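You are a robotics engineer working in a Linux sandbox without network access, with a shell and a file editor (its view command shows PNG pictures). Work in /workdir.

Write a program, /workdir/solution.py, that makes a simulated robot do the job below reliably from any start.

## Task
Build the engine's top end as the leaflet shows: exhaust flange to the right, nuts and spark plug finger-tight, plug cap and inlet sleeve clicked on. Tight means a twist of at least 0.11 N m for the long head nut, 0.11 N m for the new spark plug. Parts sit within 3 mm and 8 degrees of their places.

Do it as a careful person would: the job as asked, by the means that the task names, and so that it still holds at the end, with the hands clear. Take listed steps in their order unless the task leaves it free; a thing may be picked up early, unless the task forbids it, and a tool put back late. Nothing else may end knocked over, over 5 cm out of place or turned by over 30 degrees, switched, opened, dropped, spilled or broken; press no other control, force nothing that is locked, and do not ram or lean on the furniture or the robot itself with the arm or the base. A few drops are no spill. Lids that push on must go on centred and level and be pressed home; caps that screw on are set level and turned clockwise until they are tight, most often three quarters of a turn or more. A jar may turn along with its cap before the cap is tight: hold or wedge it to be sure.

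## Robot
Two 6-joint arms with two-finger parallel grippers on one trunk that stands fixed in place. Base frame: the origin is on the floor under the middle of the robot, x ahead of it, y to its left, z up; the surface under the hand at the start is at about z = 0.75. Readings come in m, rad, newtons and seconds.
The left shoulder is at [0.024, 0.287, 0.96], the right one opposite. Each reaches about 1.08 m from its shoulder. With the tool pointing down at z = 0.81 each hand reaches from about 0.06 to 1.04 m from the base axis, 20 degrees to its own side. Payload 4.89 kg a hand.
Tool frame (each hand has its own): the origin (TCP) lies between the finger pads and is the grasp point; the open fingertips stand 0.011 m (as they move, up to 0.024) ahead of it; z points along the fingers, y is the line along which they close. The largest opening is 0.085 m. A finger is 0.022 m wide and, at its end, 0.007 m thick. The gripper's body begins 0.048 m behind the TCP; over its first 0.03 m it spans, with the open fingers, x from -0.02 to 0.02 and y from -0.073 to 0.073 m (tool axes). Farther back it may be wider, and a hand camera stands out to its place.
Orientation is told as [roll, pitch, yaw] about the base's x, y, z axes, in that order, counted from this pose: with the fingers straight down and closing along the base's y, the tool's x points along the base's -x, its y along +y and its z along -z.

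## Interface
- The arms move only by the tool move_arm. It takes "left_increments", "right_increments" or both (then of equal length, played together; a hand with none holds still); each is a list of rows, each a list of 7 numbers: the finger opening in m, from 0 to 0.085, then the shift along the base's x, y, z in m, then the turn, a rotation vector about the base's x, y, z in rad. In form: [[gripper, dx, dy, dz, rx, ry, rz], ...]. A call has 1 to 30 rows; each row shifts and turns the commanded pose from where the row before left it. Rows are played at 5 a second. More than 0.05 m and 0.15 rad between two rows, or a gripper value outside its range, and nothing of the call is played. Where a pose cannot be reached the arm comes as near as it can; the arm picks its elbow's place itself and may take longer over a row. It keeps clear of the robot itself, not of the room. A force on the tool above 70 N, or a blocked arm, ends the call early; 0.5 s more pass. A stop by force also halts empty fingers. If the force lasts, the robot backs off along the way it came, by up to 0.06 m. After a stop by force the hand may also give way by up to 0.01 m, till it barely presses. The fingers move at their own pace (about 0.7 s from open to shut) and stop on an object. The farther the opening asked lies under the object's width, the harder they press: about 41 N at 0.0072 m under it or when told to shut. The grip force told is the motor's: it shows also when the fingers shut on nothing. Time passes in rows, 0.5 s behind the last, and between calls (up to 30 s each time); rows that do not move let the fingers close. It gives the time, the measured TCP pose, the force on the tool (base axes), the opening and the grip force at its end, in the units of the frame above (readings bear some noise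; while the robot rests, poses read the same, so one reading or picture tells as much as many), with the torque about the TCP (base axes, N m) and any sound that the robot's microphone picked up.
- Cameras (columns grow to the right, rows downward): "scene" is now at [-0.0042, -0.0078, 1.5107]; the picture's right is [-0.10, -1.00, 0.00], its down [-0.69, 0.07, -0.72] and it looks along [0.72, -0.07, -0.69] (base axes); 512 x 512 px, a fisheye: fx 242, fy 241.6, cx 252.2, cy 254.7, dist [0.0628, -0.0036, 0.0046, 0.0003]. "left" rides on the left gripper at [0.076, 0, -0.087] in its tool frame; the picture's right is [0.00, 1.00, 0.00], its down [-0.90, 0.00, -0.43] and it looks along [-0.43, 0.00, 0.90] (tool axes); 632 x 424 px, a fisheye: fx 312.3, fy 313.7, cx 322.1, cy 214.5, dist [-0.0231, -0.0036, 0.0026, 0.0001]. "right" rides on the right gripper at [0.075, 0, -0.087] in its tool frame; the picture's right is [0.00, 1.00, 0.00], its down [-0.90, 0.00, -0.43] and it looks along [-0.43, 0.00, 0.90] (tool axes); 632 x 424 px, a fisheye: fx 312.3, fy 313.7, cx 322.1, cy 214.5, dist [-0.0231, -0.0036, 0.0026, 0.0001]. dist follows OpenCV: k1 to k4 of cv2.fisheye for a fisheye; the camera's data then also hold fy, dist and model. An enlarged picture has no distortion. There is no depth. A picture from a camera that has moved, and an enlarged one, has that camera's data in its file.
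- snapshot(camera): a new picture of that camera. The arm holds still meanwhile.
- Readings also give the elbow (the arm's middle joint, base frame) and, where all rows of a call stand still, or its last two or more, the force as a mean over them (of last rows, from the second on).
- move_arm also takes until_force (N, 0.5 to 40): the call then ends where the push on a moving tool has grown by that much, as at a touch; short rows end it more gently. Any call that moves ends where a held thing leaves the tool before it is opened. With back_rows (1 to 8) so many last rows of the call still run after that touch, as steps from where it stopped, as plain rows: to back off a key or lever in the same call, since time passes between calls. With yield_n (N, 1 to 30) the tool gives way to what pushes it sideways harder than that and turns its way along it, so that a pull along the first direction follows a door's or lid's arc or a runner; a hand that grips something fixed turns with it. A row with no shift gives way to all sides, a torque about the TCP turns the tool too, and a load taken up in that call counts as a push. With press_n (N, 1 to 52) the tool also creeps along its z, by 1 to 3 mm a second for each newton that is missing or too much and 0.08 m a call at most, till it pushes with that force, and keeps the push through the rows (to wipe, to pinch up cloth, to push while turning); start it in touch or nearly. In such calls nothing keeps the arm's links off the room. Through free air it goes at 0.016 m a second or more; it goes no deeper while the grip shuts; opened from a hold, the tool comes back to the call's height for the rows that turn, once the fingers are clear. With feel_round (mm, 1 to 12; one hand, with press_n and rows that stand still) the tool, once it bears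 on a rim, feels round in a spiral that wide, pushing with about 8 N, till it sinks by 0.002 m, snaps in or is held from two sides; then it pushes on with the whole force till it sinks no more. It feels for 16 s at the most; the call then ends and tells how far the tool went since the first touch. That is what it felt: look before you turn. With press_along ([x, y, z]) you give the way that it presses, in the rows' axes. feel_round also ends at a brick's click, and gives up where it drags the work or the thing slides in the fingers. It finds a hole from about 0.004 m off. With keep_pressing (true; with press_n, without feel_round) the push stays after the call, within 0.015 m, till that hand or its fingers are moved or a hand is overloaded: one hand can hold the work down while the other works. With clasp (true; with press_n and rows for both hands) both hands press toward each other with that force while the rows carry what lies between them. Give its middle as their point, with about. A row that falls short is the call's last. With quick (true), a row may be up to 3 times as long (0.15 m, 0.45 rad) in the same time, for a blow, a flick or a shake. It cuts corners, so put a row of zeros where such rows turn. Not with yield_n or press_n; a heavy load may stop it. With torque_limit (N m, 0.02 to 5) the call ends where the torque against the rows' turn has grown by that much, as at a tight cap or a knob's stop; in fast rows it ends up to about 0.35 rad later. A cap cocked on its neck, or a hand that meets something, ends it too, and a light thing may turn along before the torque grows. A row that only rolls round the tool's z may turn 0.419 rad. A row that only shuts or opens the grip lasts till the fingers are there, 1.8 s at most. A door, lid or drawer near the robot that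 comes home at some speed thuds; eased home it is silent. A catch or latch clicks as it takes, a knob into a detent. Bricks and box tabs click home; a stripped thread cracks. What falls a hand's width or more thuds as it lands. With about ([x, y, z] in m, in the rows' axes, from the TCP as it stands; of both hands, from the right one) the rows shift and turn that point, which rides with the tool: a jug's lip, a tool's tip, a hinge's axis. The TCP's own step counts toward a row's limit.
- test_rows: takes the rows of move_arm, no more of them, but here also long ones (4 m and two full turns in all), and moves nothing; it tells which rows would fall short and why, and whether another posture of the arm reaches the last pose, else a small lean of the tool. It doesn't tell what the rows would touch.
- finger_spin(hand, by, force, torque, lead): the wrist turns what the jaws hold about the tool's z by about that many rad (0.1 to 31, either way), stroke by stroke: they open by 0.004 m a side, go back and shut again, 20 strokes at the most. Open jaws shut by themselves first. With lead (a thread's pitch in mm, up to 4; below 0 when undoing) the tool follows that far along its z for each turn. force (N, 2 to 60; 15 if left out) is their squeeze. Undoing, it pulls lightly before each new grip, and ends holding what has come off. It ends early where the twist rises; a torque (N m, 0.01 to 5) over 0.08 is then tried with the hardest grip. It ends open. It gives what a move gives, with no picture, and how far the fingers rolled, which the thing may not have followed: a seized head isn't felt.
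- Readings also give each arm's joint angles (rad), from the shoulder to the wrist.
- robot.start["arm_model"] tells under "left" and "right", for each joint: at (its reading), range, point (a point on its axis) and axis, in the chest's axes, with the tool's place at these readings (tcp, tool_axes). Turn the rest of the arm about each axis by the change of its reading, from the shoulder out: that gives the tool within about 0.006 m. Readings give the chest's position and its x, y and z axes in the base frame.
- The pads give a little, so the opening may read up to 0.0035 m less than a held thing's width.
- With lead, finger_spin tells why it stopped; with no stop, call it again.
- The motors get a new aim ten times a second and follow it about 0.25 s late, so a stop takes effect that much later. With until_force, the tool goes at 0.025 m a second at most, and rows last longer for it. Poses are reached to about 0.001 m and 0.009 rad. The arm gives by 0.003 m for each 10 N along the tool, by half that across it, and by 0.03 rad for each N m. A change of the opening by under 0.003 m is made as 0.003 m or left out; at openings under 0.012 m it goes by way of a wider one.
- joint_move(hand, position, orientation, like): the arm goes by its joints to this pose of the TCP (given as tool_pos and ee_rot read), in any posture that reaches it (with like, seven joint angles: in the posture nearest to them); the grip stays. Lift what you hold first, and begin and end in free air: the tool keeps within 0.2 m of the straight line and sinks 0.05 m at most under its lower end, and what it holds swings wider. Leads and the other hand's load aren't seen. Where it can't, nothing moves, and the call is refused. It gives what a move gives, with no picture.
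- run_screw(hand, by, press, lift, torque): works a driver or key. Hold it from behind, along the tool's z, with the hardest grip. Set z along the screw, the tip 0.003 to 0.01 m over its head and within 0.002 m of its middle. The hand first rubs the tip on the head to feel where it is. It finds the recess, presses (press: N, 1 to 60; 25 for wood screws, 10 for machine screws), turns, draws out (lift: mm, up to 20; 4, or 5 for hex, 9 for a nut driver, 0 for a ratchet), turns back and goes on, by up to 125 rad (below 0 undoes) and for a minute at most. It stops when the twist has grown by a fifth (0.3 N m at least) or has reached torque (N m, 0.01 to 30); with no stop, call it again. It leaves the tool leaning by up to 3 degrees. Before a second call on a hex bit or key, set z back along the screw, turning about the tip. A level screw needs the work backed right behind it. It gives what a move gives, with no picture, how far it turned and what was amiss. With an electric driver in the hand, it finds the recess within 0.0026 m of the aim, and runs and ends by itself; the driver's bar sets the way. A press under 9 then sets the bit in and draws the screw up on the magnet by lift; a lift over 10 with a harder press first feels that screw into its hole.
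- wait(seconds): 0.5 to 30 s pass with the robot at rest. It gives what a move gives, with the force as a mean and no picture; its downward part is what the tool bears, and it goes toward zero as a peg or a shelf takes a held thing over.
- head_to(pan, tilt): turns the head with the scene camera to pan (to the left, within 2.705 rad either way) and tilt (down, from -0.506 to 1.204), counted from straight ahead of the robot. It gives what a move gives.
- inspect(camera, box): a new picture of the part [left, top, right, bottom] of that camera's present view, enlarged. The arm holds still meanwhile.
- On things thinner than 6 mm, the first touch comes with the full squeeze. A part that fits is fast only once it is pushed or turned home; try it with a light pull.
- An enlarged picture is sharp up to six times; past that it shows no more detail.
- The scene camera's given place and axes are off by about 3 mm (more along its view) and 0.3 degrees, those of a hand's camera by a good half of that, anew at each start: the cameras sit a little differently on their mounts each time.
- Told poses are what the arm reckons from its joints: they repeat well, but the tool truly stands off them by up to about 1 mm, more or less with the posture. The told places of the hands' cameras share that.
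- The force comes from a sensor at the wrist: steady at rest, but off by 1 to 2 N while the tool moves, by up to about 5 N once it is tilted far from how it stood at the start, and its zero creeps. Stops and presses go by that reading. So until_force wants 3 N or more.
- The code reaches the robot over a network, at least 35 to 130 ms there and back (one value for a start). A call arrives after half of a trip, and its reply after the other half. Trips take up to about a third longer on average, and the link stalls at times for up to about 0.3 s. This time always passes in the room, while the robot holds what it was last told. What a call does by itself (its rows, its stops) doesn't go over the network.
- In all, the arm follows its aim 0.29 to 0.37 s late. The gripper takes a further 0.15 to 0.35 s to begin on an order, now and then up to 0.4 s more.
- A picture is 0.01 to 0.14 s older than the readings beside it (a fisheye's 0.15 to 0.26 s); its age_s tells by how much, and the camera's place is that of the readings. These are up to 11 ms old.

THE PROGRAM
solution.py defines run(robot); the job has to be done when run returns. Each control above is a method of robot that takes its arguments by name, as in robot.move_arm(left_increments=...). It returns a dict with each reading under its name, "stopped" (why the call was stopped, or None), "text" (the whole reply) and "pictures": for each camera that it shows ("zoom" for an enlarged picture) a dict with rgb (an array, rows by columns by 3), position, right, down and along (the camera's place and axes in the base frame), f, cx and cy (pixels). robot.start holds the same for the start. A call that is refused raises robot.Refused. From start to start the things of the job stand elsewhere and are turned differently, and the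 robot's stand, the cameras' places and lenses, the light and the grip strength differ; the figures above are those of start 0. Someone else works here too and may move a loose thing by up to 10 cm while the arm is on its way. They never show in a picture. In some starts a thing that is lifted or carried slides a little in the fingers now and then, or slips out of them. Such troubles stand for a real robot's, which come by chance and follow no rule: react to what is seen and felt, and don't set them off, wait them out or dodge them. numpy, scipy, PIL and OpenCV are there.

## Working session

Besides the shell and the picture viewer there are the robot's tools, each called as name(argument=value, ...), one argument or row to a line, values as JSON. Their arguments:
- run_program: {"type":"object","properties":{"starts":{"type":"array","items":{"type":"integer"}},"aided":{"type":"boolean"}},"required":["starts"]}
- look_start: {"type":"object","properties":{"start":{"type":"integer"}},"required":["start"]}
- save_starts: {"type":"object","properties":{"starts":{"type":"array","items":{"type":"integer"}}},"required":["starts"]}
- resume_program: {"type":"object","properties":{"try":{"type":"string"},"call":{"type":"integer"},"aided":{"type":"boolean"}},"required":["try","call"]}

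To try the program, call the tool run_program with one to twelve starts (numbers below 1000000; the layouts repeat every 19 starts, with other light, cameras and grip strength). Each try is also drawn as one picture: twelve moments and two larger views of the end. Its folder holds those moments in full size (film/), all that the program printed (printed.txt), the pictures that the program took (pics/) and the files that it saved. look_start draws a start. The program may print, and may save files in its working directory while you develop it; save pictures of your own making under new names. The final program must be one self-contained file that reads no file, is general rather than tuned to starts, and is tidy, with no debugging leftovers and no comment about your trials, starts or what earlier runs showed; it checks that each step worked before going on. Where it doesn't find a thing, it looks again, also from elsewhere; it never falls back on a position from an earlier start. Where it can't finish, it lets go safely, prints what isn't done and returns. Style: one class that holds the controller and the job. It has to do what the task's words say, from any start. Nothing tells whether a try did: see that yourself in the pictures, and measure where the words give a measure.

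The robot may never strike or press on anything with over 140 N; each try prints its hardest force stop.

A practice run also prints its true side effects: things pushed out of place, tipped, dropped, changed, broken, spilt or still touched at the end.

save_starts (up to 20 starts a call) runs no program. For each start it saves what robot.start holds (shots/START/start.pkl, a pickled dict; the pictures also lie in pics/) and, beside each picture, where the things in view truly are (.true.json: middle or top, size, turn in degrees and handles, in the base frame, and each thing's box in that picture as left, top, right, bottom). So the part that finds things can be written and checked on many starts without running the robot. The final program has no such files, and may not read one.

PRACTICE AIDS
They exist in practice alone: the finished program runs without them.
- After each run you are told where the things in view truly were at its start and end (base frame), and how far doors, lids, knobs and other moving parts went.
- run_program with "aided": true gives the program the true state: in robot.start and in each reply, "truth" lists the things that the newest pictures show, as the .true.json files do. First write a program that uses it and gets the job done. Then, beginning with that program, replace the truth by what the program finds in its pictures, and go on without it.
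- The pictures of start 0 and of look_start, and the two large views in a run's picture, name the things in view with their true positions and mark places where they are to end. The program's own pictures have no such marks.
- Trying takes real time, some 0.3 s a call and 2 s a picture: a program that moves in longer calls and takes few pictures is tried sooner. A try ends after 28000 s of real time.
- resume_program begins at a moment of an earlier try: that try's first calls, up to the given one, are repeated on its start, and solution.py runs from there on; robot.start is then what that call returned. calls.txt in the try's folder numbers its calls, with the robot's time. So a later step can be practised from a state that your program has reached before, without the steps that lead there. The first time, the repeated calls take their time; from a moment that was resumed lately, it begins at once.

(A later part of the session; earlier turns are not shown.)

```bash
cd /workdir; cat src/h_fit.py; cat dev/xbase.py dev/full.py dev/harness.py dev/rep.sh
```

```text
    # ------------------------------------------------------------ fitting

    def built_up(self, but=None):
        """The fitted parts that are tall enough to hide something, as boxes."""
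        return [b for part in self.fitted if part.kind is not but and part.kind.height > 0.01 for b in solids(part.kind, part.pose)]

    def engine_in(self, view, hand, guide, screens=()):
        """The engine's frame, shifted to where a picture shows the guide: the engine or a part on it."""
        engine = self.arms[hand].engine
        start = engine if guide is ENGINE else engine @ inverse(self.engine) @ next(part.pose for part in self.fitted if part.kind is guide)
        pose, quality = fit_part(guide, start, [view], [0.7 * MM, 0.7 * MM, 0.2 * MM, 0, 0, 0.001 if guide is ENGINE else 0.02],
                                 screens=[*screens, *self.built_up(but=guide)])
        return shifted(engine, (pose - start)[:3, 3] * [1, 1, 0]) if quality >= FAIR_FIT else engine

    def line_up(self, hand, seat, goal):
        """Hold the part just over the way into its seat. Gives the seat as this hand finds it."""
        arm, sort = self.arms[hand], seat.kind
        hover = self.pulled_in(hand, self.holding_at(hand, arm.engine @ goal, seat.entry + HOVER), 0.004)
        asides = [shifted(hover, 0.01 * UP + way * heading(yaw_of(hover) + side))
                  for way, side in ((-0.07, 0), (-0.085, 0.9), (-0.085, -0.9), (-0.1, 1.6), (-0.1, -1.6)) if is_large(sort)]
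        asides = [pose for pose in asides if self.room(hand, pose, self.obstacles(), load=load_balls(arm.held)) > 0.012]
        self.travel(hand, asides[0] if asides else hover)
        view = self.look(hand, carry(arm.engine @ goal, [0, 0, seat.entry]), 0.06 if is_large(sort) else 0.045)
        pose = self.engine_in(view, hand, seat.guide, solids(sort, view.tool @ arm.held.grip)) @ goal
        if asides:
            self.travel(hand, hover)
        self.check_grip(hand)
        self.settle(hand, self.holding_at(hand, pose, seat.entry + 2.5 * MM))
        return pose

    def lower(self, hand, seat, pose):
        """Take the held part down into its seat, feeling round wherever it catches. Tells whether it went."""
        arm, height, slack = self.arms[hand], seat.free, (3 if is_large(seat.kind) else 1.5) * MM
        for _ in range(4):
            before = self.height_over(hand, pose)
            self.feel(hand, (height - before - seat.beyond) * UP, 5, 3 * MM if before - height > 0.012 else 1.5 * MM)
            if self.height_over(hand, pose) < height + slack:
                return True
            self.play(hand, [arm.aim] * 3, press_n=8, feel_round=3, press_along=[0, 0, -1])
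            if self.height_over(hand, pose) < height + slack:
                return True
            if self.height_over(hand, pose) > before - 4 * MM:
                return False
        return False

    def insert(self, hand, seat, goal):
        """Bring the held part into its seat as far as it goes freely. Gives the seat as this hand finds it."""
        height = seat.free
        for _ in range(3):
            pose = self.line_up(hand, seat, goal)
            if self.lower(hand, seat, pose):
                if seat.let_go and self.height_over(hand, pose) < height - 1.5 * MM:
                    self.feel(hand, (height - self.height_over(hand, pose)) * UP, 4)
                self.check_grip(hand)
                if self.height_over(hand, pose) < height + 3 * MM:
                    return pose
            self.glide(hand, shifted(self.arms[hand].aim, (seat.entry + 6 * MM - self.height_over(hand, pose)) * UP), pace=0.012)
            self.check_grip(hand)
        raise Setback(f"the {seat.kind.name} does not go in")

    def screw_down(self, hand, seat, pose, grip):
        """Spin the part in the fingers until it is finger-tight. Tells whether it is."""
        arm, sort = self.arms[hand], seat.kind
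        for _ in range(7):
            self.reading = self.robot.finger_spin(hand=hand, by=31, lead=THREAD_PITCH, torque=FINGER_TIGHT)
            arm.aim, arm.opening, arm.held = self.tool(hand), self.gap(hand), None
            if self.reading["stopped"]:
                twists = re.findall(r"([0-9.]+) N m", self.reading["stopped"])
                return "rose to the torque" in self.reading["stopped"] or any(float(twist) >= TIGHT_ENOUGH for twist in twists)
            expected = upright((arm.aim @ inverse(grip.tool))[:3, 3], yaw_of(arm.aim @ inverse(grip.tool)))
            seen, quality = fit_part(sort, expected, [self.look_at(hand, sort, expected)], [0.5 * MM, 0.5 * MM, 2.5 * MM, 0, 0, 0.3])
            sunk = min((expected - seen)[2, 3], (expected - pose)[2, 3])
            if quality >= FAIR_FIT and sunk > MM:
                self.glide(hand, shifted(arm.aim, -sunk * UP))
        return False

    def finish(self, hand, seat, pose, grip):
        """Screw the part down if its step asks for that, let go and draw back. Tells whether it is fast."""
        self.delivered = True
        if seat.finish == "screw":
            fast = self.screw_down(hand, seat, pose, grip)
        else:
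            fast = seat.finish == "set"
            self.release(hand, 0.02 if seat.kind is FOOT_GASKET else RELEASE_PLAY)
        self.withdraw(hand, solids(seat.kind, shifted(pose, (seat.entry if seat.finish != "set" else 0) * UP)))
        return fast

    def fit_in_seat(self, hand, seat, view):
        """The pose, in the engine's frame, of a part in or over its seat that suits a picture best, and how well."""
        sort = seat.kind
        engine = self.engine_in(view, hand, seat.guide, solids(sort, self.engine @ seat.pose))
        screens = [] if sort.height > 0.02 or seat.pose[2, 3] > 0.1 else solids(ENGINE, engine)[6:]
        play = 1.2 * MM if is_large(sort) else 0.6 * MM
        fits = []
        for rise in [0, *np.arange(4 * MM, seat.entry + 4 * MM, 6 * MM)]:
            spread = [play, play, 2.2 * MM if rise else 0.7 * MM, 0.02, 0.02, 0.3 * (seat.finish == "screw") + 0.01]
            pose, quality = fit_part(sort, shifted(engine @ seat.pose, rise * UP), [view], spread, screens=screens)
            if sort is BARREL:
                turned, margin = flange_side(pose, view)
                pose = turned if margin > 0.15 else pose
            if sort.hue:
                quality *= min(hue_share(sort, pose, engine, view) / 0.8, 1)
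            fits.append((inverse(engine) @ pose, quality - 0.05 * (rise > 0) - 0.15 * (rise > max(seat.let_go, 0.014))))
            if quality > GOOD_FIT + 0.1:
                break
        return max(fits, key=lambda fit: fit[1])

    def find_in_seat(self, hand, seat):
        """Look at a seat, from further sides if in doubt. Gives the pose of the part in or over it, or None."""
        sort, place, fits = seat.kind, seat.pose[:3, 3], []
        outward = np.arctan2(place[1], place[0]) if place[:2].any() else np.pi
        self.arms[hand].opening = WIDE_OPEN
        for side in (0, 0.8, -0.8):
            self.fitted.append(SimpleNamespace(kind=sort, pose=shifted(self.engine @ seat.pose, 0.012 * UP)))
            try:
                view = self.look_from_above(hand, carry(self.engine @ seat.pose, [0, 0, sort.height]), 0.075, 0.21, 0.45, outward + side)
            finally:
                self.fitted.pop()
            fits += [] if view is None else [self.fit_in_seat(hand, seat, view)]
            if fits and fits[-1][1] > GOOD_FIT:
                break
        pose, quality = max(fits, key=lambda fit: fit[1], default=(None, 0))
        return pose if quality > SEATED_FIT else None

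    def touch(self, seat, place, rise, near):
        """Bring the fingertips down on a part that is at most rise above a place. Gives the hand that did."""
        boxes = self.obstacles()
        ways = [(self.station_cost(hand, pose @ poke.tool, poke.width, rise, boxes) + poke.cost
                 + 30 * np.linalg.norm((pose @ poke.tool - near)[:2, 3]), hand, poke, pose @ poke.tool)
                for hand in HANDS for pose in likenesses(seat.kind, self.engine @ place) for poke in seat.kind.pokes]
        cost, hand, poke, tool = min(ways, key=lambda way: way[0])
        if cost == np.inf:
            raise Setback(f"the {seat.kind.name} cannot be pressed down")
        self.take_over(hand)
        self.arms[hand].opening = poke.width
        self.travel(hand, shifted(self.arms[hand].engine @ inverse(self.engine) @ tool, (rise + 0.012) * UP))
        self.feel(hand, -(rise + 0.017) * UP, 4, 2.5 * MM)
        return hand

    def press_down(self, seat, near):
        """Press one side of a gasket that hangs on the studs down. Gives the place pressed."""
        hand = self.touch(seat, seat.pose, seat.let_go, near)
        pressed = self.tool(hand)
        self.withdraw(hand)
        return pressed

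    def click_on(self, seat, found):
        """Press a part harder and harder until it is heard to snap home. Tells whether it was."""
        hand = self.touch(seat, seat.pose, (found - seat.pose)[2, 3] + 3 * MM, self.engine @ seat.pose)
        arm = self.arms[hand]
        for force in (15, 28, 40, 52):
            self.play(hand, [arm.aim] * 5, press_n=force, press_along=[0, 0, -1])
            if self.snapped:
                break
        self.play(hand, [arm.aim] * 3, press_n=1, press_along=[0, 0, -1])
        self.withdraw(hand, solids(seat.kind, self.engine @ found))
        return self.snapped

    def rework(self, seat, found):
        """Take hold again of a part that is not home yet and finish it. Tells whether it is then fast."""
        part = sighting(seat.kind, self.engine @ found, None)
        move = self.fitting_move(part, seat)
        if move is None:
            raise Setback(f"the {seat.kind.name} cannot be taken hold of again")
        hand, arm = move.hand, self.arms[move.hand]
        pose = arm.engine @ inverse(self.engine) @ move.start
        self.take_over(hand)
        arm.opening = move.opening
        self.travel(hand, self.hover_over(pose @ move.grip.tool, seat.kind, pose))
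        if self.feel(hand, (pose @ move.grip.tool - arm.aim)[:3, 3], 6, 4 * MM):
            raise Setback(f"a finger came down on something beside the {seat.kind.name}")
        self.take_hold(hand, seat.kind, pose, move.grip)
        home = shifted(pose, (seat.pose - found)[2, 3] * UP)
        if seat.finish == "set":
            self.lower(hand, seat, home)
        return self.finish(hand, seat, home, move.grip)

    # ------------------------------------------------------------ the job

    def recover(self, seat):
        """After a setback: put back what is still held, and get both hands empty and clear."""
        for hand in HANDS:
            arm = self.arms[hand]
            if self.is_parked(hand):
                continue
            self.play(hand, [arm.aim] * 2)
            if arm.held is not None and not self.is_holding(hand):
                self.last_seen = (self.tool(hand) @ arm.held.grip)[:3, 3]
                self.delivered |= np.linalg.norm((self.last_seen - carry(self.engine @ seat.pose, (0, 0, 0)))[:2]) < 5 * MM
            if self.is_holding(hand) and not self.delivered:
                try:
                    self.withdraw(hand)
                    self.set_down(hand, arm.held.home, blind=True)
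                    continue
                except Setback as trouble:
                    print(f"While putting it back: {trouble}.")
                    if self.is_holding(hand):
                        self.feel(hand, (self.engine - arm.aim)[2, 3] * UP, 4, 4 * MM)
            self.release(hand)
            self.withdraw(hand)

    def install(self, seat):
        """Carry out one step of the leaflet and see that it worked."""
        self.mishaps, self.delivered = [], False
        hand, fast, side, presses = HANDS[0], False, self.engine, 0
        for _ in range(ATTEMPTS):
            try:
                if not self.delivered:
                    move = self.fetch(seat)
                    hand, side = move.hand, move.goal @ move.grip.tool
                    fast, presses, self.snapped = False, 0, False
                    goal = shifted(inverse(self.engine) @ move.goal, -seat.let_go * UP)
                    fast = self.finish(hand, seat, self.insert(hand, seat, goal), move.grip)
                found = self.find_in_seat(hand, seat)
                if found is not None and is_home(seat, found) and (fast or seat.finish == "set" or presses > 1):
                    self.fitted.append(SimpleNamespace(kind=seat.kind, pose=self.engine @ upright(seat.pose[:3, 3], yaw_of(found))))
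                    return
                if seat.kind is FOOT_GASKET:
                    side = self.engine @ upright((0, 0, 0), np.pi / 2) @ inverse(self.engine) @ self.press_down(seat, side)
                elif found is not None and seat.finish == "click":
                    fast, presses = self.click_on(seat, found), presses + 1
                elif found is not None:
                    fast = self.rework(seat, found)
                else:
                    self.delivered, self.last_seen = False, self.engine[:3, 3]
                    raise Setback(f"the {seat.kind.name} is not in its place")
            except Setback as trouble:
                print(f"Trying again: {trouble}.")
                self.recover(seat)
        raise Unfinished(f"the {seat.kind.name} could not be fitted")

    def prepare(self):
        self.find_station()
        for hand in HANDS:
            if not any(self.calibrate(hand) > GOOD_FIT for _ in range(3)):
                raise Unfinished(f"the {hand} camera cannot make out the engine")
            self.move_map(self.arms[hand].engine)
        self.last_seen = carry(self.engine, [-0.08, -0.46, 0])
        for effort in range(2):
            self.survey(KINDS, self.last_seen, effort)

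    def build(self):
        try:
            self.prepare()
            for seat in LEAFLET:
                self.install(seat)
        except (Setback, Unfinished, self.robot.Refused) as trouble:
            print(f"Stopped: {trouble}.")
        for hand in HANDS if self.engine is not None else ():
            self.park(hand)
        left = [seat.kind.name for seat in LEAFLET[len(self.fitted):]]
        print("Not done: " + ", ".join(left) + "." if left else "The top end is built.")


def run(robot):
    TopEndBuilder(robot).build()
sys.path.insert(0,'/workdir')
import traceback
_fit_part=fit_part
LOG=SimpleNamespace(n=0,tag='')
def fit_part(sort,pose,views,spread,axes=np.eye(3),screens=()):
    p,q=_fit_part(sort,pose,views,spread,axes,screens); v=views[-1]; LOG.n+=1
    name=f"{LOG.n:03d}_{sort.name.split()[-1]}_{sys._getframe(1).f_code.co_name}"
    if sys._getframe(1).f_code.co_name!='fit_in_seat' or q>.25: print(f"    fit {name} q {q:.2f} d {np.round(axes.T@(middle_of(sort,p)-middle_of(sort,pose))*1000,1)} t {np.round(np.degrees(axes.T@turn_between(pose[:3,:3],p[:3,:3])),1)}")
    if sys._getframe(1).f_code.co_name=='fit_in_seat' and q<.25: return p,q
    if not hasattr(v,'name'): v.name=name; dumpview(v,name)
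    pickle.dump(dict(view=v.name,views=[getattr(w,'name',None) for w in views],kind=sort.name,start=pose,end=p,spread=spread,axes=axes,screens=list(screens),q=q),open(name+'.fit','wb'))
    return p,q
class Spy:
    def __init__(s,robot): s._r=robot; s.start=robot.start; s.Refused=robot.Refused; s.n=0
    def __getattr__(s,name):
        f=getattr(s._r,name)
        def g(**k):
            s.n+=1; r=f(**k)
            if name=='finger_spin': s.owner.reading=r; s.owner.say(k['hand'],'spin')
            return r
        return g
BY={k.name:k for k in KINDS}
class X(TopEndBuilder):
    def __init__(s,robot,state=None):
        robot=Spy(robot); robot.owner=s
        if not state: return super().__init__(robot)
        st=pickle.load(open(state,'rb')); robot.n=st.pop('calls'); s.__dict__.update(st); s.robot=robot; s.reading=robot.start; s.mishaps=[]
        for p in s.loose+s.fitted+[a.held for a in s.arms.values() if a.held]: p.kind=BY[p.kind]
        for p in s.loose: p.pattern=None if p.pattern is None else PART_LOOKS[p.pattern]
    def save(s,name):
        st={k:v for k,v in s.__dict__.items() if k not in('robot','reading','mishaps')}; st['calls']=s.robot.n
        cp=lambda p:SimpleNamespace(**{**vars(p),'kind':p.kind.name})
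        st['loose']=[cp(p) for p in s.loose]; st['fitted']=[cp(p) for p in s.fitted]
        for p in st['loose']: p.views=[]; p.pattern=None if p.pattern is None else [q is p.pattern for q in PART_LOOKS].index(True)
        st['arms']={h:SimpleNamespace(**{**vars(a),'held':a.held and cp(a.held)}) for h,a in s.arms.items()}
        pickle.dump(st,open(name+'.state','wb')); print('STATE',name,'call',s.robot.n,'clock',s.reading['clock'])
    def mm(s,p): return np.round((np.asarray(p)-s.engine[:3,3])*1000,1)
    def say(s,hand,what):
        r=s.reading; t=s.tool(hand); a=s.arms[hand]
        txt=' | '.join(l.split(';')[0] for l in r.get('text','').split('\n') if not l.startswith(('left','right','clock','chest','head'))).replace('the force on the tool changed by as much as was asked','FORCE')
        part=f" part {s.mm((t@a.held.grip)[:3,3])}" if a.held else ''
        print(f"{r['clock']:6.1f} #{s.robot.n} {hand[0]} {what}: tcp {s.mm(t[:3,3])}{part} F {np.round(s.force(hand),1)} gap {s.gap(hand)*1000:.1f}/{r[hand+'_finger_force']} {txt}")
    def play(s,hand,poses,**o):
        r=super().play(hand,poses,**o)
        if o or r or 'sound' in s.reading['text']: s.say(hand,' '.join(f'{k}={v}' for k,v in o.items() if k!='press_along'))
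        return r
    def set_jaws(s,hand,o): super().set_jaws(hand,o); s.say(hand,f'jaws {o*1000:.1f}')
    def settle(s,hand,g): super().settle(hand,g); s.say(hand,f'settled {np.round((s.tool(hand)-g)[:3,3]*1000,1)}')
    def shot(s,hand,point,radius,name):
        v=s.look(hand,np.array(point),radius); LOG.n+=1; dumpview(v,f'{LOG.n:03d}_{name}'); return v
    def travel(s,hand,goal):
        try: super().travel(hand,goal)
        except Setback as e:
            if 'no clear' in str(e): print('TRAVEL FAIL',why(s,hand,s.arms[hand].aim),'->',why(s,hand,goal))
            raise
    def take_stock(s,view,centre,reach,sought=(),lenience=1.0):
        old=list(s.loose); super().take_stock(view,centre,reach,sought,lenience); LOG.n+=1
        dumpview(view,f'{LOG.n:03d}_stock',aim=centre,engine=s.engine,sheet=s.sheet)
        mid=lambda p:middle_of(p.kind,p.pose)
        d=lambda p:f"{p.kind.name.split()[-1]}{'L'*is_lying(p.pose)}{s.mm(mid(p))[:2].round().astype(int).tolist()}{p.score:.1f}"
        new=lambda A,B:[d(p) for p in A if not any(q.kind is p.kind and np.linalg.norm(mid(p)-mid(q))<.006 for q in B)]
        print(f"    stock {LOG.n:03d} at {s.mm(centre)[:2].round()} +",*new(s.loose,old),'-',*new(old,s.loose))
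    def pick(s,m):
        print(f"  pick {m.part.kind.name} {m.hand} at {s.mm(middle_of(m.part.kind,m.start))} lean {np.degrees(angle_between((m.start@m.grip.tool)[:3,2],-UP)):.0f} w {m.grip.width*1000:.0f}/{m.opening*1000:.0f} cost {m.cost:.1f} ->",'seat' if m.fits else (s.mm(m.goal[:3,3]),'L'*is_lying(m.goal)))
        super().pick(m)
    def find_in_seat(s,hand,seat):
        f=super().find_in_seat(hand,seat)
        print('  SEAT',seat.kind.name,None if f is None else (np.round((f-seat.pose)[:3,3]*1000,1),round(np.degrees(angle_between(f[:3,2],UP)),1))); return f
    def install(s,seat):
        s.save(f'n{len(s.fitted)}'); print('=====',len(s.fitted),seat.kind.name); super().install(seat)
    def calibrate(s,hand):
        q=super().calibrate(hand); print('cal',hand,round(q,2),s.arms[hand].engine[:3,3]); return q
def run(robot):
    X(robot).build()


# ======================================================================= DEV
import pickle, time, sys, os
np.set_printoptions(precision=4,suppress=True,linewidth=170)
exec(open('/workdir/dev/show.py').read())
def why(b,hand,pose,opening=None,boxes=None):
    a=b.arms[hand]; B=boxes or b.obstacles(); L=b.arm_balls(hand,pose)
    if L is None: return f'unreachable spare {b.spare_reach(hand,pose):.3f} roll {b.roll(hand,pose):.2f}'
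    hb=hand_balls(a.opening if opening is None else opening); n=len(hb)
    if a.held: hb=np.vstack([hb,load_balls(a.held)])
    balls=np.vstack([L,np.column_stack([carry(pose,hb[:,:3]),hb[:,3]])]); D=box_distances(balls[:,:3],B)-balls[:,3:]; i,j=np.unravel_index(D.argmin(),D.shape)
    return f'room {D.min()*1000:.1f} ball {"arm%d"%i if i<len(L) else ("hand" if i-len(L)<n else "load",np.round(hb[i-len(L)]*1000))} box {j} at {np.round((B[j][0]-b.engine[:3,3])*1000)} half {np.round(B[j][2]*1000)}'
#!/bin/bash
# rep.sh RUNPREFIX : short report of dev runs
for d in /workdir/runs/$1*; do echo "#### $d"; grep -n "Trying\|While\|Stopped\|Not done\|is built\|Traceback\|Error\|TRAVEL\|SEAT.*None" $d/printed.txt | cut -c1-220; grep -c "  pick" $d/printed.txt; done
```

```bash
cd /workdir; ls runs | tail -12; grep -n "washer" runs/027_start23/printed.txt | head -60 | cut -c1-220
```

```text
023_start2
024_start2
025_start2
025_start3
026_start13
026_start4
026_start7
026_start9
027_start10
027_start23
027_start26
027_start5
5:    stock 003 at [ 101. -260.] + capL[110, -276]2.0 nutL[14, -244]1.5 washer[-33, -149]1.7 nutL[67, -196]1.5 dowel[65, -152]1.5 washer[13, -149]1.3 -
6:    stock 004 at [ -79. -260.] + nut[-54, -215]1.9 nutL[-116, -256]1.6 washer[-83, -149]2.0 nut[0, -243]1.4 washer[-124, -149]1.5 nut[52, -204]1.3 -
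141:===== 6 head washer
143:    fit 085_washer_measure q 0.89 d [-0.3 -0.3 -0.1] t [-0.  0.  0.]
144:  pick head washer right at [ -32.  -148.7   13.1] lean 0 w 19/28 cost 0.6 -> seat
145:    fit 086_washer_measure q 0.89 d [-0.3  0.5 -0.1] t [-0.  0. -0.]
148:    fit 087_washer_check_grip q 0.81 d [0.  0.9 0.1] t [ 0.   0.2 -0. ]
150:    fit 089_washer_check_grip q 0.87 d [0.1 0.1 0.2] t [ 0.   0.3 -0. ]
153:    fit 090_washer_check_grip q 0.80 d [0.2 0.1 0.2] t [-0.   0.1  0. ]
156:    fit 092_washer_fit_in_seat q 0.69 d [-0.4 -0.1  0.1] t [ 0.1 -0.2  0. ]
157:  SEAT head washer (array([-0.4, -0.1,  0.1]), np.float64(0.2))
159:===== 7 head washer
161:    fit 094_washer_measure q 0.89 d [-0.1 -0.5 -0.1] t [-0.  0.  0.]
162:  pick head washer right at [ -82.2 -148.8   13.1] lean 0 w 19/28 cost 0.6 -> seat
163:    fit 095_washer_measure q 0.88 d [ 0.   0.6 -0.1] t [-0.  0. -0.]
166:    fit 096_washer_check_grip q 0.85 d [ 0.1 -0.1  0.2] t [-0.   0.4 -0. ]
168:    fit 098_washer_check_grip q 0.84 d [-0.1 -0.2 -0. ] t [ 0.   0.1 -0. ]
171:    fit 099_washer_check_grip q 0.68 d [-0.   0.1  0.1] t [-0.   0.1 -0. ]
174:    fit 101_washer_fit_in_seat q 0.66 d [0.3 0.1 0. ] t [ 0.  0. -0.]
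175:  SEAT head washer (array([0.3, 0.1, 0. ]), np.float64(0.0))
177:===== 8 head washer
179:    fit 103_washer_measure q 0.88 d [-0.4 -0.  -0.1] t [ 0.  0. -0.]
180:  pick head washer right at [-124.2 -149.1   13.1] lean 0 w 19/28 cost 0.6 -> seat
181:    fit 104_washer_measure q 0.91 d [-0.   0.9 -0.1] t [-0.  0. -0.]
185:Trying again: the fingers did not close on the head washer.
188:    fit 106_washer_measure q 0.89 d [-0.2 -0.3 -0.1] t [-0.  0.  0.]
189:  pick head washer right at [  13.7 -148.7   13.1] lean 0 w 19/28 cost 0.7 -> seat
190:    fit 107_washer_measure q 0.89 d [-0.   0.5 -0.1] t [-0.  0. -0.]
194:Trying again: the fingers did not close on the head washer.
196:    stock 108 at [  14. -149.] + - washer[14, -149]1.5
197:    stock 109 at [-124. -149.] + nut[-120, -242]1.7 nut[-7, -236]1.3 washer[-124, -130]0.9 - washer[-124, -149]1.4
199:    fit 111_washer_measure q 0.76 d [-0.2  0.3 -0.1] t [ 0.  0. -0.]
200:  pick head washer right at [-125.2 -130.4    1.1] lean 7 w 19/28 cost 1.2 -> seat
201:    fit 112_washer_measure q 0.58 d [ 0.4 -0.6  0.1] t [0. 0. 0.]
204:    fit 113_washer_check_grip q 0.46 d [ 0.4 -0.1  0.3] t [-0.  -0.1  0. ]
205:    fit 114_washer_check_grip q 0.41 d [-0.4 -0.  -1.6] t [ 0.  -3.5 -0. ]
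206:    fit 115_washer_check_grip q 0.78 d [ 0.8 -0.1 -2.1] t [ -0.  -17.4  -0. ]
208:    fit 117_washer_check_grip q 0.72 d [ 0.1 -0.   0.1] t [-0.   0.1 -0. ]
211:    fit 118_washer_check_grip q 0.65 d [ 0.  -0.1  0.1] t [-0.   0.1 -0. ]
214:    fit 120_washer_fit_in_seat q 0.61 d [0.  0.9 0.3] t [-0.1  0.2 -0. ]
215:    fit 121_washer_fit_in_seat q 0.54 d [-0.5  0.2 -1.6] t [-0.1  0.  -0. ]
216:    fit 122_washer_fit_in_seat q 0.45 d [-0.7 -0.8 -6.5] t [ 0.1 -0.1 -0. ]
217:    fit 123_washer_fit_in_seat q 0.27 d [ 0.1 -0.5 -2.2] t [-0. -0.  0.]
218:  SEAT head washer (array([0. , 0.9, 0.3]), np.float64(0.2))
220:===== 9 head washer
245:    stock 148 at [ 141. -259.] + washer[13, -161]0.8 -
246:    stock 149 at [140. -59.] + - washer[13, -161]0.8
261:Stopped: no head washer can be found.
262:Not done: head washer, long head nut, long head nut, long head nut, long head nut, new spark plug, red plug cap, inlet sleeve.
```

```bash
cd /workdir; awk '/===== 6/,/===== 9/' runs/027_start26/printed.txt | cut -c1-200 | head -90
```

```text
===== 6 head washer
    stock 147 at [ -78. -147.] + nut[38, -230]1.5 -
    fit 148_washer_measure q 0.68 d [ 0.9  0.2 -0. ] t [-0. -0. -0.]
  pick head washer right at [ -78.2 -147.1   13.2] lean 0 w 19/28 cost 0.7 -> seat
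    fit 149_washer_measure q 0.91 d [-0.  -0.  -0.2] t [-0.  0.  0.]
 548.2 #235 r until_force=6: tcp [ -71.4 -147.6   34.5] F [-0.7  0.   0.5] gap 27.9/0.0 
 551.3 #237 r jaws 7.0: tcp [ -71.4 -147.6   34.6] F [-0.8  0.   0.4] gap 18.9/35.0 
    fit 150_washer_check_grip q 0.85 d [-0.1 -0.4  0.1] t [-0.   0.2  0. ]
    fit 151_engine_engine_in q 0.86 d [-0.5  0.5  0. ] t [-0. -0.  0.]
    fit 152_washer_check_grip q 0.91 d [-0.1 -0.   0.1] t [ 0.   0.3 -0. ]
 565.2 #246 r settled [-0.2 -0.4 -0.8]: tcp [ 36.4  37.1 177.8] part [ 31.8  32.6 154.7] F [-0.2  0.4  0.2] gap 18.9/34.6 
 567.0 #247 r until_force=5: tcp [ 36.8  37.6 172.1] part [ 32.2  33.1 149. ] F [0.4 1.7 0.8] gap 18.9/34.6 
    fit 153_washer_check_grip q 0.81 d [0.1 0.1 0.1] t [ 0.  -0.1  0. ]
 569.1 #249 r jaws 23.9: tcp [ 36.4  37.2 172.5] part [ 31.6  32.7 149.3] F [-0.2  0.8  0.6] gap 23.5/0.1 
    fit 154_engine_engine_in q 0.86 d [ 1.1 -0.2  0. ] t [ 0.  0. -0.]
    fit 155_washer_fit_in_seat q 0.61 d [ 0.6 -0.6  0.2] t [ 0.2 -0.1 -0. ]
    fit 156_washer_fit_in_seat q 0.54 d [ 0.7  0.1 -2.5] t [ 0.1  0.  -0. ]
    fit 157_washer_fit_in_seat q 0.49 d [ 0.5  1.  -6.1] t [-0.  0.  0.]
    fit 158_washer_fit_in_seat q 0.26 d [-0.3 -0.1  1.5] t [ 0. -0. -0.]
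  SEAT head washer (array([ 0.6, -0.6,  0.2]), np.float64(0.2))
STATE n7 call 252 clock 577.4
===== 7 head washer
    stock 159 at [-124. -148.] + -
    fit 160_washer_measure q 0.68 d [-0.2  0.3 -0. ] t [-0.  0. -0.]
  pick head washer right at [-124.2 -147.    13.2] lean 0 w 19/28 cost 0.6 -> seat
    fit 161_washer_measure q 0.90 d [-0.2 -0.1 -0.2] t [0. 0. 0.]
 593.7 #259 r until_force=6: tcp [-131.4 -147.3   35.3] F [-0.8  0.1  0.8] gap 28.3/0.1 
 596.7 #261 r jaws 7.0: tcp [-131.4 -147.3   35.3] F [-0.8 -0.2  0.4] gap 18.9/35.1 
    fit 162_washer_check_grip q 0.75 d [-0.4 -0.1 -0.2] t [0.  0.2 0. ]
    fit 163_engine_engine_in q 0.84 d [ 0.4  0.9 -0. ] t [ 0. -0. -0.]
    fit 164_washer_check_grip q 0.75 d [-0.  -0.3  0.1] t [-0.   0.2  0. ]
 607.4 #268 r settled [-0.2 -0.1 -0.2]: tcp [-37.6  38.7 178.7] part [-32.4  33.2 155.3] F [-0.2  0.2  0.1] gap 18.9/35.0 
 609.2 #269 r until_force=5: tcp [-37.6  38.6 171.5] part [-32.4  33.1 148.1] F [-0.1 -0.1  0.1] gap 18.9/34.6 
    fit 165_washer_check_grip q 0.68 d [-0.1  0.1  0.1] t [ 0.   0.1 -0. ]
 611.2 #271 r jaws 23.9: tcp [-37.5  38.9 171.8] part [-32.2  33.5 148.4] F [-0.5  0.2  0.4] gap 23.5/0.1 
    fit 166_engine_engine_in q 0.84 d [0.5 0.7 0. ] t [ 0.  0. -0.]
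    fit 167_washer_fit_in_seat q 0.62 d [ 0.5 -0.   0.2] t [ 0.1  0.  -0. ]
    fit 168_washer_fit_in_seat q 0.57 d [ 0.   0.4 -2.4] t [0.  0.1 0. ]
    fit 169_washer_fit_in_seat q 0.52 d [-0.6  0.8 -6.4] t [-0.2 -0.2  0. ]
  SEAT head washer (array([ 0.5, -0. ,  0.2]), np.float64(0.1))
STATE n8 call 274 clock 614.8
===== 8 head washer
    stock 171 at [  14. -146.] + nut[46, -232]1.7 - nut[105, -193]1.5 nut[38, -230]1.5 nut[70, -234]1.0 nut[61, -226]1.0
    fit 172_washer_measure q 0.74 d [ 0.4 -0.4 -0. ] t [-0. -0.  0.]
  pick head washer right at [  14.1 -146.9   13.2] lean 0 w 19/28 cost 0.6 -> seat
    fit 173_washer_measure q 0.83 d [-0.5 -0.1 -0.2] t [0. 0. 0.]
 627.4 #281 r until_force=6: tcp [   6.5 -146.6   34.5] F [-0.2 -0.1  0.6] gap 27.9/0.0 
 630.7 #283 r jaws 7.0: tcp [   6.5 -146.6   34.7] F [-0.1 -0.2  0.8] gap 18.9/34.3 
    fit 174_washer_check_grip q 0.68 d [-0.1  0.3 -0. ] t [0.  0.1 0. ]
    fit 175_engine_engine_in q 0.70 d [-0.7  0.4  0. ] t [ 0.  0. -0.]
    fit 176_washer_check_grip q 0.74 d [-0.  -0.1  0.1] t [-0.   0.1  0. ]
 644.1 #292 r settled [-0.1 -0.4  0.2]: tcp [-38.6 -37.5 178.7] part [-33.3 -32.4 155.8] F [-0.6  0.4 -0.6] gap 18.9/34.1 
 645.9 #293 r until_force=5: tcp [-38.1 -37.5 171.4] part [-32.8 -32.4 148.5] F [-0.1  0.5  0.5] gap 18.9/34.5 
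    fit 177_washer_check_grip q 0.68 d [-0.   0.2  0.1] t [-0.   0.1  0. ]
 648.0 #295 r jaws 23.9: tcp [-38.1 -37.4 171.4] part [-33.  -32.1 148.4] F [-1.   0.7  0.2] gap 23.5/0.1 
    fit 178_engine_engine_in q 0.81 d [-0.9  0.3  0.1] t [-0.  0.  0.]
    fit 179_washer_fit_in_seat q 0.57 d [-0.2  0.5  0.1] t [-0.1  0.  -0. ]
    fit 180_washer_fit_in_seat q 0.60 d [-0.7  0.2 -2.5] t [-0.1 -0.   0. ]
    fit 181_washer_fit_in_seat q 0.53 d [-0.8 -0.8 -6.9] t [-0. -0. -0.]
    fit 182_washer_fit_in_seat q 0.27 d [ 0.2 -0.6 -2.2] t [-0. -0.  0.]
  SEAT head washer (array([-0.2,  0.5,  0.1]), np.float64(0.1))
STATE n9 call 298 clock 651.5
===== 9 head washer
```

```bash
cd /workdir; sed -n 141,220p runs/027_start23/printed.txt | cut -c1-260 | grep -v "fit_in_seat"; echo; grep -n "washer" runs/027_start5/printed.txt | head -3;  awk '/===== 6/,0' runs/027_start5/printed.txt | cut -c1-260 | grep -v "fit_in_seat\|stock" | head -70
```

```text
===== 6 head washer
    stock 084 at [ -32. -149.] + - nut[-59, -204]1.0 nut[-45, -206]1.0
    fit 085_washer_measure q 0.89 d [-0.3 -0.3 -0.1] t [-0.  0.  0.]
  pick head washer right at [ -32.  -148.7   13.1] lean 0 w 19/28 cost 0.6 -> seat
    fit 086_washer_measure q 0.89 d [-0.3  0.5 -0.1] t [-0.  0. -0.]
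 461.7 #208 r until_force=6: tcp [ -25.3 -147.1   34.3] F [-0.5  0.6 -0.5] gap 27.9/0.0 
 464.6 #210 r jaws 7.0: tcp [ -25.2 -147.    34.4] F [-0.4  0.7 -0.2] gap 18.9/41.9 
    fit 087_washer_check_grip q 0.81 d [0.  0.9 0.1] t [ 0.   0.2 -0. ]
    fit 088_engine_engine_in q 0.92 d [ 0.4 -0.3  0. ] t [ 0.  0. -0.]
    fit 089_washer_check_grip q 0.87 d [0.1 0.1 0.2] t [ 0.   0.3 -0. ]
 476.8 #218 r settled [-0.1 -0.  -0.4]: tcp [ 37.5  37.4 178. ] part [ 32.6  32.2 155.1] F [-0.3  0.7 -0.5] gap 18.9/41.6 
 478.6 #219 r until_force=5: tcp [ 37.3  37.5 172.5] part [ 32.4  32.3 149.6] F [-0.6  0.2 -0.6] gap 18.9/42.3 
    fit 090_washer_check_grip q 0.80 d [0.2 0.1 0.2] t [-0.   0.1  0. ]
 480.6 #221 r jaws 23.9: tcp [ 37.3  37.4 171.6] part [ 32.2  32.2 148.5] F [-0.4  0.7 -0.1] gap 23.7/0.1 
    fit 091_engine_engine_in q 0.67 d [-0.2  0.7  0.1] t [ 0. -0.  0.]
  SEAT head washer (array([-0.4, -0.1,  0.1]), np.float64(0.2))
STATE n7 call 225 clock 490.7
===== 7 head washer
    stock 093 at [ -82. -149.] + nut[2, -237]1.3 -
    fit 094_washer_measure q 0.89 d [-0.1 -0.5 -0.1] t [-0.  0.  0.]
  pick head washer right at [ -82.2 -148.8   13.1] lean 0 w 19/28 cost 0.6 -> seat
    fit 095_washer_measure q 0.88 d [ 0.   0.6 -0.1] t [-0.  0. -0.]
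 508.9 #232 r until_force=6: tcp [ -89.6 -148.3   34.5] F [-0.6  0.5 -0.5] gap 28.3/0.0 
 512.1 #234 r jaws 7.0: tcp [ -89.6 -148.2   34.6] F [-0.7  0.5 -0.4] gap 18.9/42.2 
    fit 096_washer_check_grip q 0.85 d [ 0.1 -0.1  0.2] t [-0.   0.4 -0. ]
    fit 097_engine_engine_in q 0.82 d [-0.5  0.2  0. ] t [-0.  0.  0.]
    fit 098_washer_check_grip q 0.84 d [-0.1 -0.2 -0. ] t [ 0.   0.1 -0. ]
 523.1 #241 r settled [-0.2  0.2 -0.3]: tcp [-38.6  38.3 178.1] part [-33.3  32.7 155.2] F [-0.5  1.1 -0.4] gap 18.9/41.4 
 524.9 #242 r until_force=5: tcp [-38.7  38.3 172. ] part [-33.4  32.7 149.1] F [-0.8  0.7 -0.2] gap 18.9/42.1 
    fit 099_washer_check_grip q 0.68 d [-0.   0.1  0.1] t [-0.   0.1 -0. ]
 526.9 #244 r jaws 23.9: tcp [-38.7  38.3 172. ] part [-33.3  32.8 149. ] F [-0.8  0.6 -0.3] gap 23.7/0.0 
    fit 100_engine_engine_in q 0.70 d [-0.3 -0.2  0.1] t [-0.  0.  0.]
  SEAT head washer (array([0.3, 0.1, 0. ]), np.float64(0.0))
STATE n8 call 247 clock 530.4
===== 8 head washer
    stock 102 at [-124. -149.] + -
    fit 103_washer_measure q 0.88 d [-0.4 -0.  -0.1] t [ 0.  0. -0.]
  pick head washer right at [-124.2 -149.1   13.1] lean 0 w 19/28 cost 0.6 -> seat
    fit 104_washer_measure q 0.91 d [-0.   0.9 -0.1] t [-0.  0. -0.]
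 542.9 #254 r until_force=6: tcp [-130.5 -148.3   34.4] F [-0.8  0.6 -0.5] gap 27.9/0.1 
 545.6 #256 r : tcp [-129.5 -148.9   35.4] F [-1.   0.2 -0.8] gap 6.0/0.0 stops so far: 1, the hardest at 70 N | stopped in row 3 (right hand): the force on the tool passed its limit at 70 N (the readings are from after the stop)
 547.0 #257 r jaws 7.0: tcp [-129.9 -148.7   35.9] F [-0.5  0.7 -0.8] gap 6.0/0.1 stops so far: 1, the hardest at 70 N
Trying again: the fingers did not close on the head washer.
 549.9 #259 r jaws 22.0: tcp [-129.8 -148.7   35.9] F [-0.8  0.4 -0.8] gap 22.0/0.1 stops so far: 1, the hardest at 70 N
    stock 105 at [  14. -148.] + - nut[2, -237]1.3
    fit 106_washer_measure q 0.89 d [-0.2 -0.3 -0.1] t [-0.  0.  0.]
  pick head washer right at [  13.7 -148.7   13.1] lean 0 w 19/28 cost 0.7 -> seat
    fit 107_washer_measure q 0.89 d [-0.   0.5 -0.1] t [-0.  0. -0.]
 563.2 #267 r until_force=6: tcp [  20.1 -148.4   35.9] F [-1.1  0.4 -0.3] gap 27.6/0.1 stops so far: 1, the hardest at 70 N
 567.3 #269 r : tcp [  20.7 -149.    37.7] F [-1.2  0.6  2.3] gap 6.8/0.2 stops so far: 1, the hardest at 70 N | stopped in row 3 (right hand): the held thing left the tool
 568.7 #270 r jaws 7.0: tcp [  20.8 -149.3   37.7] F [-1.   0.5  1.9] gap 6.8/0.1 stops so far: 1, the hardest at 70 N
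Trying again: the fingers did not close on the head washer.
 571.9 #272 r jaws 22.0: tcp [  20.4 -150.5   36. ] F [-0.5  0.3 -0.7] gap 21.6/0.1 stops so far: 1, the hardest at 70 N
    stock 108 at [  14. -149.] + - washer[14, -149]1.5
    stock 109 at [-124. -149.] + nut[-120, -242]1.7 nut[-7, -236]1.3 washer[-124, -130]0.9 - washer[-124, -149]1.4
    stock 110 at [-124. -130.] + nut[-59, -201]1.1 - nut[-7, -236]1.3
    fit 111_washer_measure q 0.76 d [-0.2  0.3 -0.1] t [ 0.  0. -0.]
  pick head washer right at [-125.2 -130.4    1.1] lean 7 w 19/28 cost 1.2 -> seat
    fit 112_washer_measure q 0.58 d [ 0.4 -0.6  0.1] t [0. 0. 0.]
 597.3 #284 r until_force=6: tcp [-124.9 -121.9   25.5] F [-1.6  0.   3.7] gap 27.6/0.0 stops so far: 1, the hardest at 70 N
 601.1 #286 r jaws 7.0: tcp [-124.8 -121.5   25.9] F [-1.2 -0.1  4.5] gap 18.5/39.9 stops so far: 1, the hardest at 70 N
    fit 113_washer_check_grip q 0.46 d [ 0.4 -0.1  0.3] t [-0.  -0.1  0. ]
    fit 114_washer_check_grip q 0.41 d [-0.4 -0.  -1.6] t [ 0.  -3.5 -0. ]
    fit 115_washer_check_grip q 0.78 d [ 0.8 -0.1 -2.1] t [ -0.  -17.4  -0. ]
    fit 116_engine_engine_in q 0.64 d [-0.1 -0.3  0. ] t [-0. -0.  0.]
    fit 117_washer_check_grip q 0.72 d [ 0.1 -0.   0.1] t [-0.   0.1 -0. ]
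 618.3 #296 r settled [ 0.1  0.6 -0. ]: tcp [-33.3 -33.1 180.9] part [-32.4 -32.2 155.5] F [-1.   0.2 -0.4] gap 18.5/39.5 stops so far: 1, the hardest at 70 N
 620.1 #297 r until_force=5: tcp [-33.3 -33.5 173.7] part [-32.5 -32.6 148.3] F [-1.3  2.  -0.2] gap 18.5/39.7 stops so far: 1, the hardest at 70 N
    fit 118_washer_check_grip q 0.65 d [ 0.  -0.1  0.1] t [-0.   0.1 -0. ]
 622.1 #299 r jaws 23.5: tcp [-33.3 -33.6 173.8] part [-32.4 -33.1 148.3] F [-0.7 -0.8 -0.4] gap 24.1/0.1 stops so far: 1, the hardest at 70 N
    fit 119_engine_engine_in q 0.61 d [-0.3 -0.6 -0. ] t [-0.  0.  0.]
  SEAT head washer (array([0. , 0.9, 0.3]), np.float64(0.2))
STATE n9 call 302 clock 625.1
===== 9 head washer

5:    stock 003 at [ 100. -260.] + nutL[64, -282]2.1 nutL[-20, -242]1.6 washer[-30, -148]1.7 dowel[83, -193]1.5 washer[16, -148]1.3 -
6:    stock 004 at [ -80. -260.] + capL[-81, -212]2.1 washer[-77, -147]2.1 washer[-123, -147]1.4 nut[48, -284]1.2 nut[52, -273]1.0 -
183:===== 6 head washer
===== 6 head washer
    fit 122_washer_measure q 0.66 d [-0.7 -0.1 -0.1] t [-0.  0.  0.]
  pick head washer right at [-123.  -148.2   13.1] lean 0 w 19/28 cost 0.6 -> seat
    fit 123_washer_measure q 0.89 d [-0.1 -0.1 -0.2] t [0. 0. 0.]
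 587.1 #264 r until_force=6: tcp [-117.1 -148.4   35. ] F [ 0.1  0.5 -0.2] gap 27.9/0.0 
 590.1 #266 r jaws 7.0: tcp [-117.1 -148.4   35.1] F [-0.1  0.5  0.1] gap 18.9/34.3 
    fit 124_washer_check_grip q 0.97 d [-0.1 -0.1  0.1] t [0.  0.3 0. ]
    fit 125_engine_engine_in q 0.65 d [ 0.6 -0.3  0. ] t [ 0.  0. -0.]
    fit 126_washer_check_grip q 0.93 d [-0.1  0.   0. ] t [0.  0.5 0. ]
 602.2 #274 r settled [0.1 0.1 0.2]: tcp [ 37.1  36.2 179.2] part [ 33.3  32.2 155.7] F [ 0.3  0.3 -0.6] gap 18.9/35.1 
 603.9 #275 r until_force=5: tcp [ 36.9  36.2 172.3] part [ 33.1  32.2 148.8] F [ 0.2  0.3 -0.1] gap 18.9/35.1 
    fit 127_washer_check_grip q 0.82 d [ 0.  -0.1 -0.1] t [ 0.  -0.3 -0. ]
 605.8 #277 r jaws 23.9: tcp [ 36.9  36.3 172.3] part [ 33.1  32.2 148.9] F [0.3 0.4 0. ] gap 23.6/0.0 
    fit 128_engine_engine_in q 0.77 d [-0.5 -0.4 -0. ] t [-0.  0.  0.]
  SEAT head washer (array([-0.4, -0.5,  0.3]), np.float64(0.2))
STATE n7 call 281 clock 615.7
===== 7 head washer
    fit 134_washer_measure q 0.64 d [-0.1  0.6 -0. ] t [-0. -0. -0.]
  pick head washer right at [  15.2 -148.1   13.2] lean 0 w 19/28 cost 0.6 -> seat
    fit 135_washer_measure q 0.86 d [-0.1 -0.  -0.1] t [-0.  0. -0.]
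 631.6 #288 r until_force=6: tcp [   8.2 -148.6   34.9] F [0.1 0.5 0.1] gap 27.9/0.0 
 634.4 #290 r jaws 7.0: tcp [   8.3 -148.7   35.3] F [0.  0.4 0.8] gap 18.9/34.0 
 635.7 #291 r : tcp [   7.5 -148.5   62.3] part [  14.3 -148.    38.8] F [ 0.2  0.2 -0.2] gap 8.1/0.0 stopped in row 5 (right hand): the held thing left the tool
Trying again: the right arm stopped in row 5 (right hand): the held thing left the tool; the commanded pose is now the measured one.
 638.5 #293 r jaws 22.0: tcp [   7.7 -148.5   62.2] part [  14.5 -148.    38.7] F [ 0.4  0.2 -0.6] gap 22.0/0.0 
    fit 137_washer_measure q 0.61 d [-0.9 -0.1 -0.1] t [-0. -0.  0.]
  pick head washer right at [ -76.8 -148.    13.1] lean 0 w 19/28 cost 0.6 -> seat
    fit 138_washer_measure q 0.89 d [-0.4 -0.2 -0.2] t [0. 0. 0.]
 650.8 #301 r until_force=6: tcp [ -69.8 -148.    34.7] F [0.5 0.4 0.2] gap 27.6/0.1 
 653.8 #303 r jaws 7.0: tcp [ -69.7 -148.    34.9] F [-0.1  0.1  0.3] gap 18.9/34.4 
    fit 139_washer_check_grip q 0.96 d [-0.2 -0.   0. ] t [ 0.   0.3 -0. ]
    fit 140_engine_engine_in q 0.82 d [-0.1  1.1  0. ] t [-0. -0. -0.]
    fit 141_washer_check_grip q 0.89 d [-0.4  0.2 -0.1] t [-0.   0.5  0. ]
 670.6 #313 r settled [-0.5 -0.5 -0.2]: tcp [-37.7  37.6 178.5] part [-33.2  33.1 155.3] F [0.4 0.2 0. ] gap 18.9/34.9 
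 672.3 #314 r until_force=5: tcp [-37.1  37.  172. ] part [-32.5  32.5 148.8] F [ 3.6 -0.1 -0.1] gap 18.9/35.2 
    fit 142_washer_check_grip q 0.76 d [0.  0.  0.1] t [-0.   0.1  0. ]
 674.0 #316 r jaws 23.9: tcp [-37.9  37.3 172.1] part [-33.3  32.7 148.8] F [ 0.1  0.7 -0.3] gap 23.6/0.1 
    fit 143_engine_engine_in q 0.81 d [ 0.4 -0.8  0. ] t [-0.  0. -0.]
  SEAT head washer (array([ 0.2, -0.2,  0.1]), np.float64(0.1))
STATE n8 call 320 clock 684.0
===== 8 head washer
    fit 149_washer_measure q 0.63 d [-0.6 -0.1 -0.1] t [-0. -0. -0.]
  pick head washer right at [ -30.9 -148.    13.1] lean 0 w 19/28 cost 0.6 -> seat
    fit 150_washer_measure q 0.88 d [-0.1  0.1 -0.2] t [-0.  0. -0.]
 696.0 #327 r until_force=6: tcp [ -37.8 -148.1   34.7] F [0.  0.3 0. ] gap 27.6/0.1 
 699.0 #329 r jaws 7.0: tcp [ -37.8 -148.1   34.9] F [0.1 0.2 0.1] gap 18.9/34.9 
    fit 151_washer_check_grip q 0.74 d [-0.1 -0.1  0. ] t [0.  0.3 0. ]
    fit 152_engine_engine_in q 0.94 d [ 0.7 -0.1  0. ] t [-0. -0.  0.]
    fit 153_washer_check_grip q 0.79 d [-0.  -0.2  0.1] t [-0. -0. -0.]
 710.1 #337 r settled [0.  0.1 0.3]: tcp [-36.8 -37.4 179. ] part [-31.9 -32.4 155.8] F [0.1 0.3 0.3] gap 18.9/34.9 
 711.8 #338 r until_force=5: tcp [-36.8 -37.2 170.9] part [-31.9 -32.2 147.7] F [ 0.3  0.3 -0.3] gap 18.9/35.1 
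    fit 154_washer_check_grip q 0.63 d [-0.1 -0.2  0.1] t [-0.   0.1  0. ]
 713.5 #340 r jaws 23.9: tcp [-36.8 -37.2 170.9] part [-31.7 -32.3 147.6] F [ 0.1  0.2 -0.3] gap 23.6/0.0 
    fit 155_engine_engine_in q 0.76 d [0.7 0.6 0.1] t [-0.  0.  0.]
  SEAT head washer (array([0.1, 1. , 0.4]), np.float64(0.2))
STATE n9 call 343 clock 716.8
===== 9 head washer
    fit 158_washer_measure q 0.66 d [-0.6  0.1 -0. ] t [ 0. -0. -0.]
  pick head washer right at [  13.8 -115.8    1.2] lean 7 w 19/28 cost 0.9 -> seat
    fit 159_washer_measure q 0.79 d [ 0.3 -0.2 -0. ] t [0. 0. 0.]
 729.9 #350 r until_force=6: tcp [  14.4 -111.    25. ] F [ 0.3  0.8 -0.5] gap 27.9/0.0 
 732.7 #352 r jaws 7.0: tcp [  14.6 -111.1   26.7] F [-0.3  0.3  3. ] gap 5.9/0.1 
Trying again: the fingers did not close on the head washer.
 735.7 #354 r jaws 22.0: tcp [  14.7 -111.2   24.6] F [ 0.8  0.4 -0.5] gap 22.0/0.1 
    fit 161_washer_measure q 0.62 d [-0.4 -0.5 -0. ] t [ 0.  0. -0.]
  pick head washer right at [  13.5 -115.5    1.2] lean 0 w 19/28 cost 1.3 -> seat
    fit 162_washer_measure q 0.81 d [ 0.4 -0.4 -0. ] t [ 0. -0.  0.]
 749.3 #362 r until_force=6: tcp [  14.2 -122.3   24. ] F [ 0.4  0.6 -0.3] gap 27.9/0.1 
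 752.4 #364 r jaws 7.0: tcp [  14.  -122.4   25.7] F [0.2 0.4 3.3] gap 6.5/0.1 
Trying again: the fingers did not close on the head washer.
```

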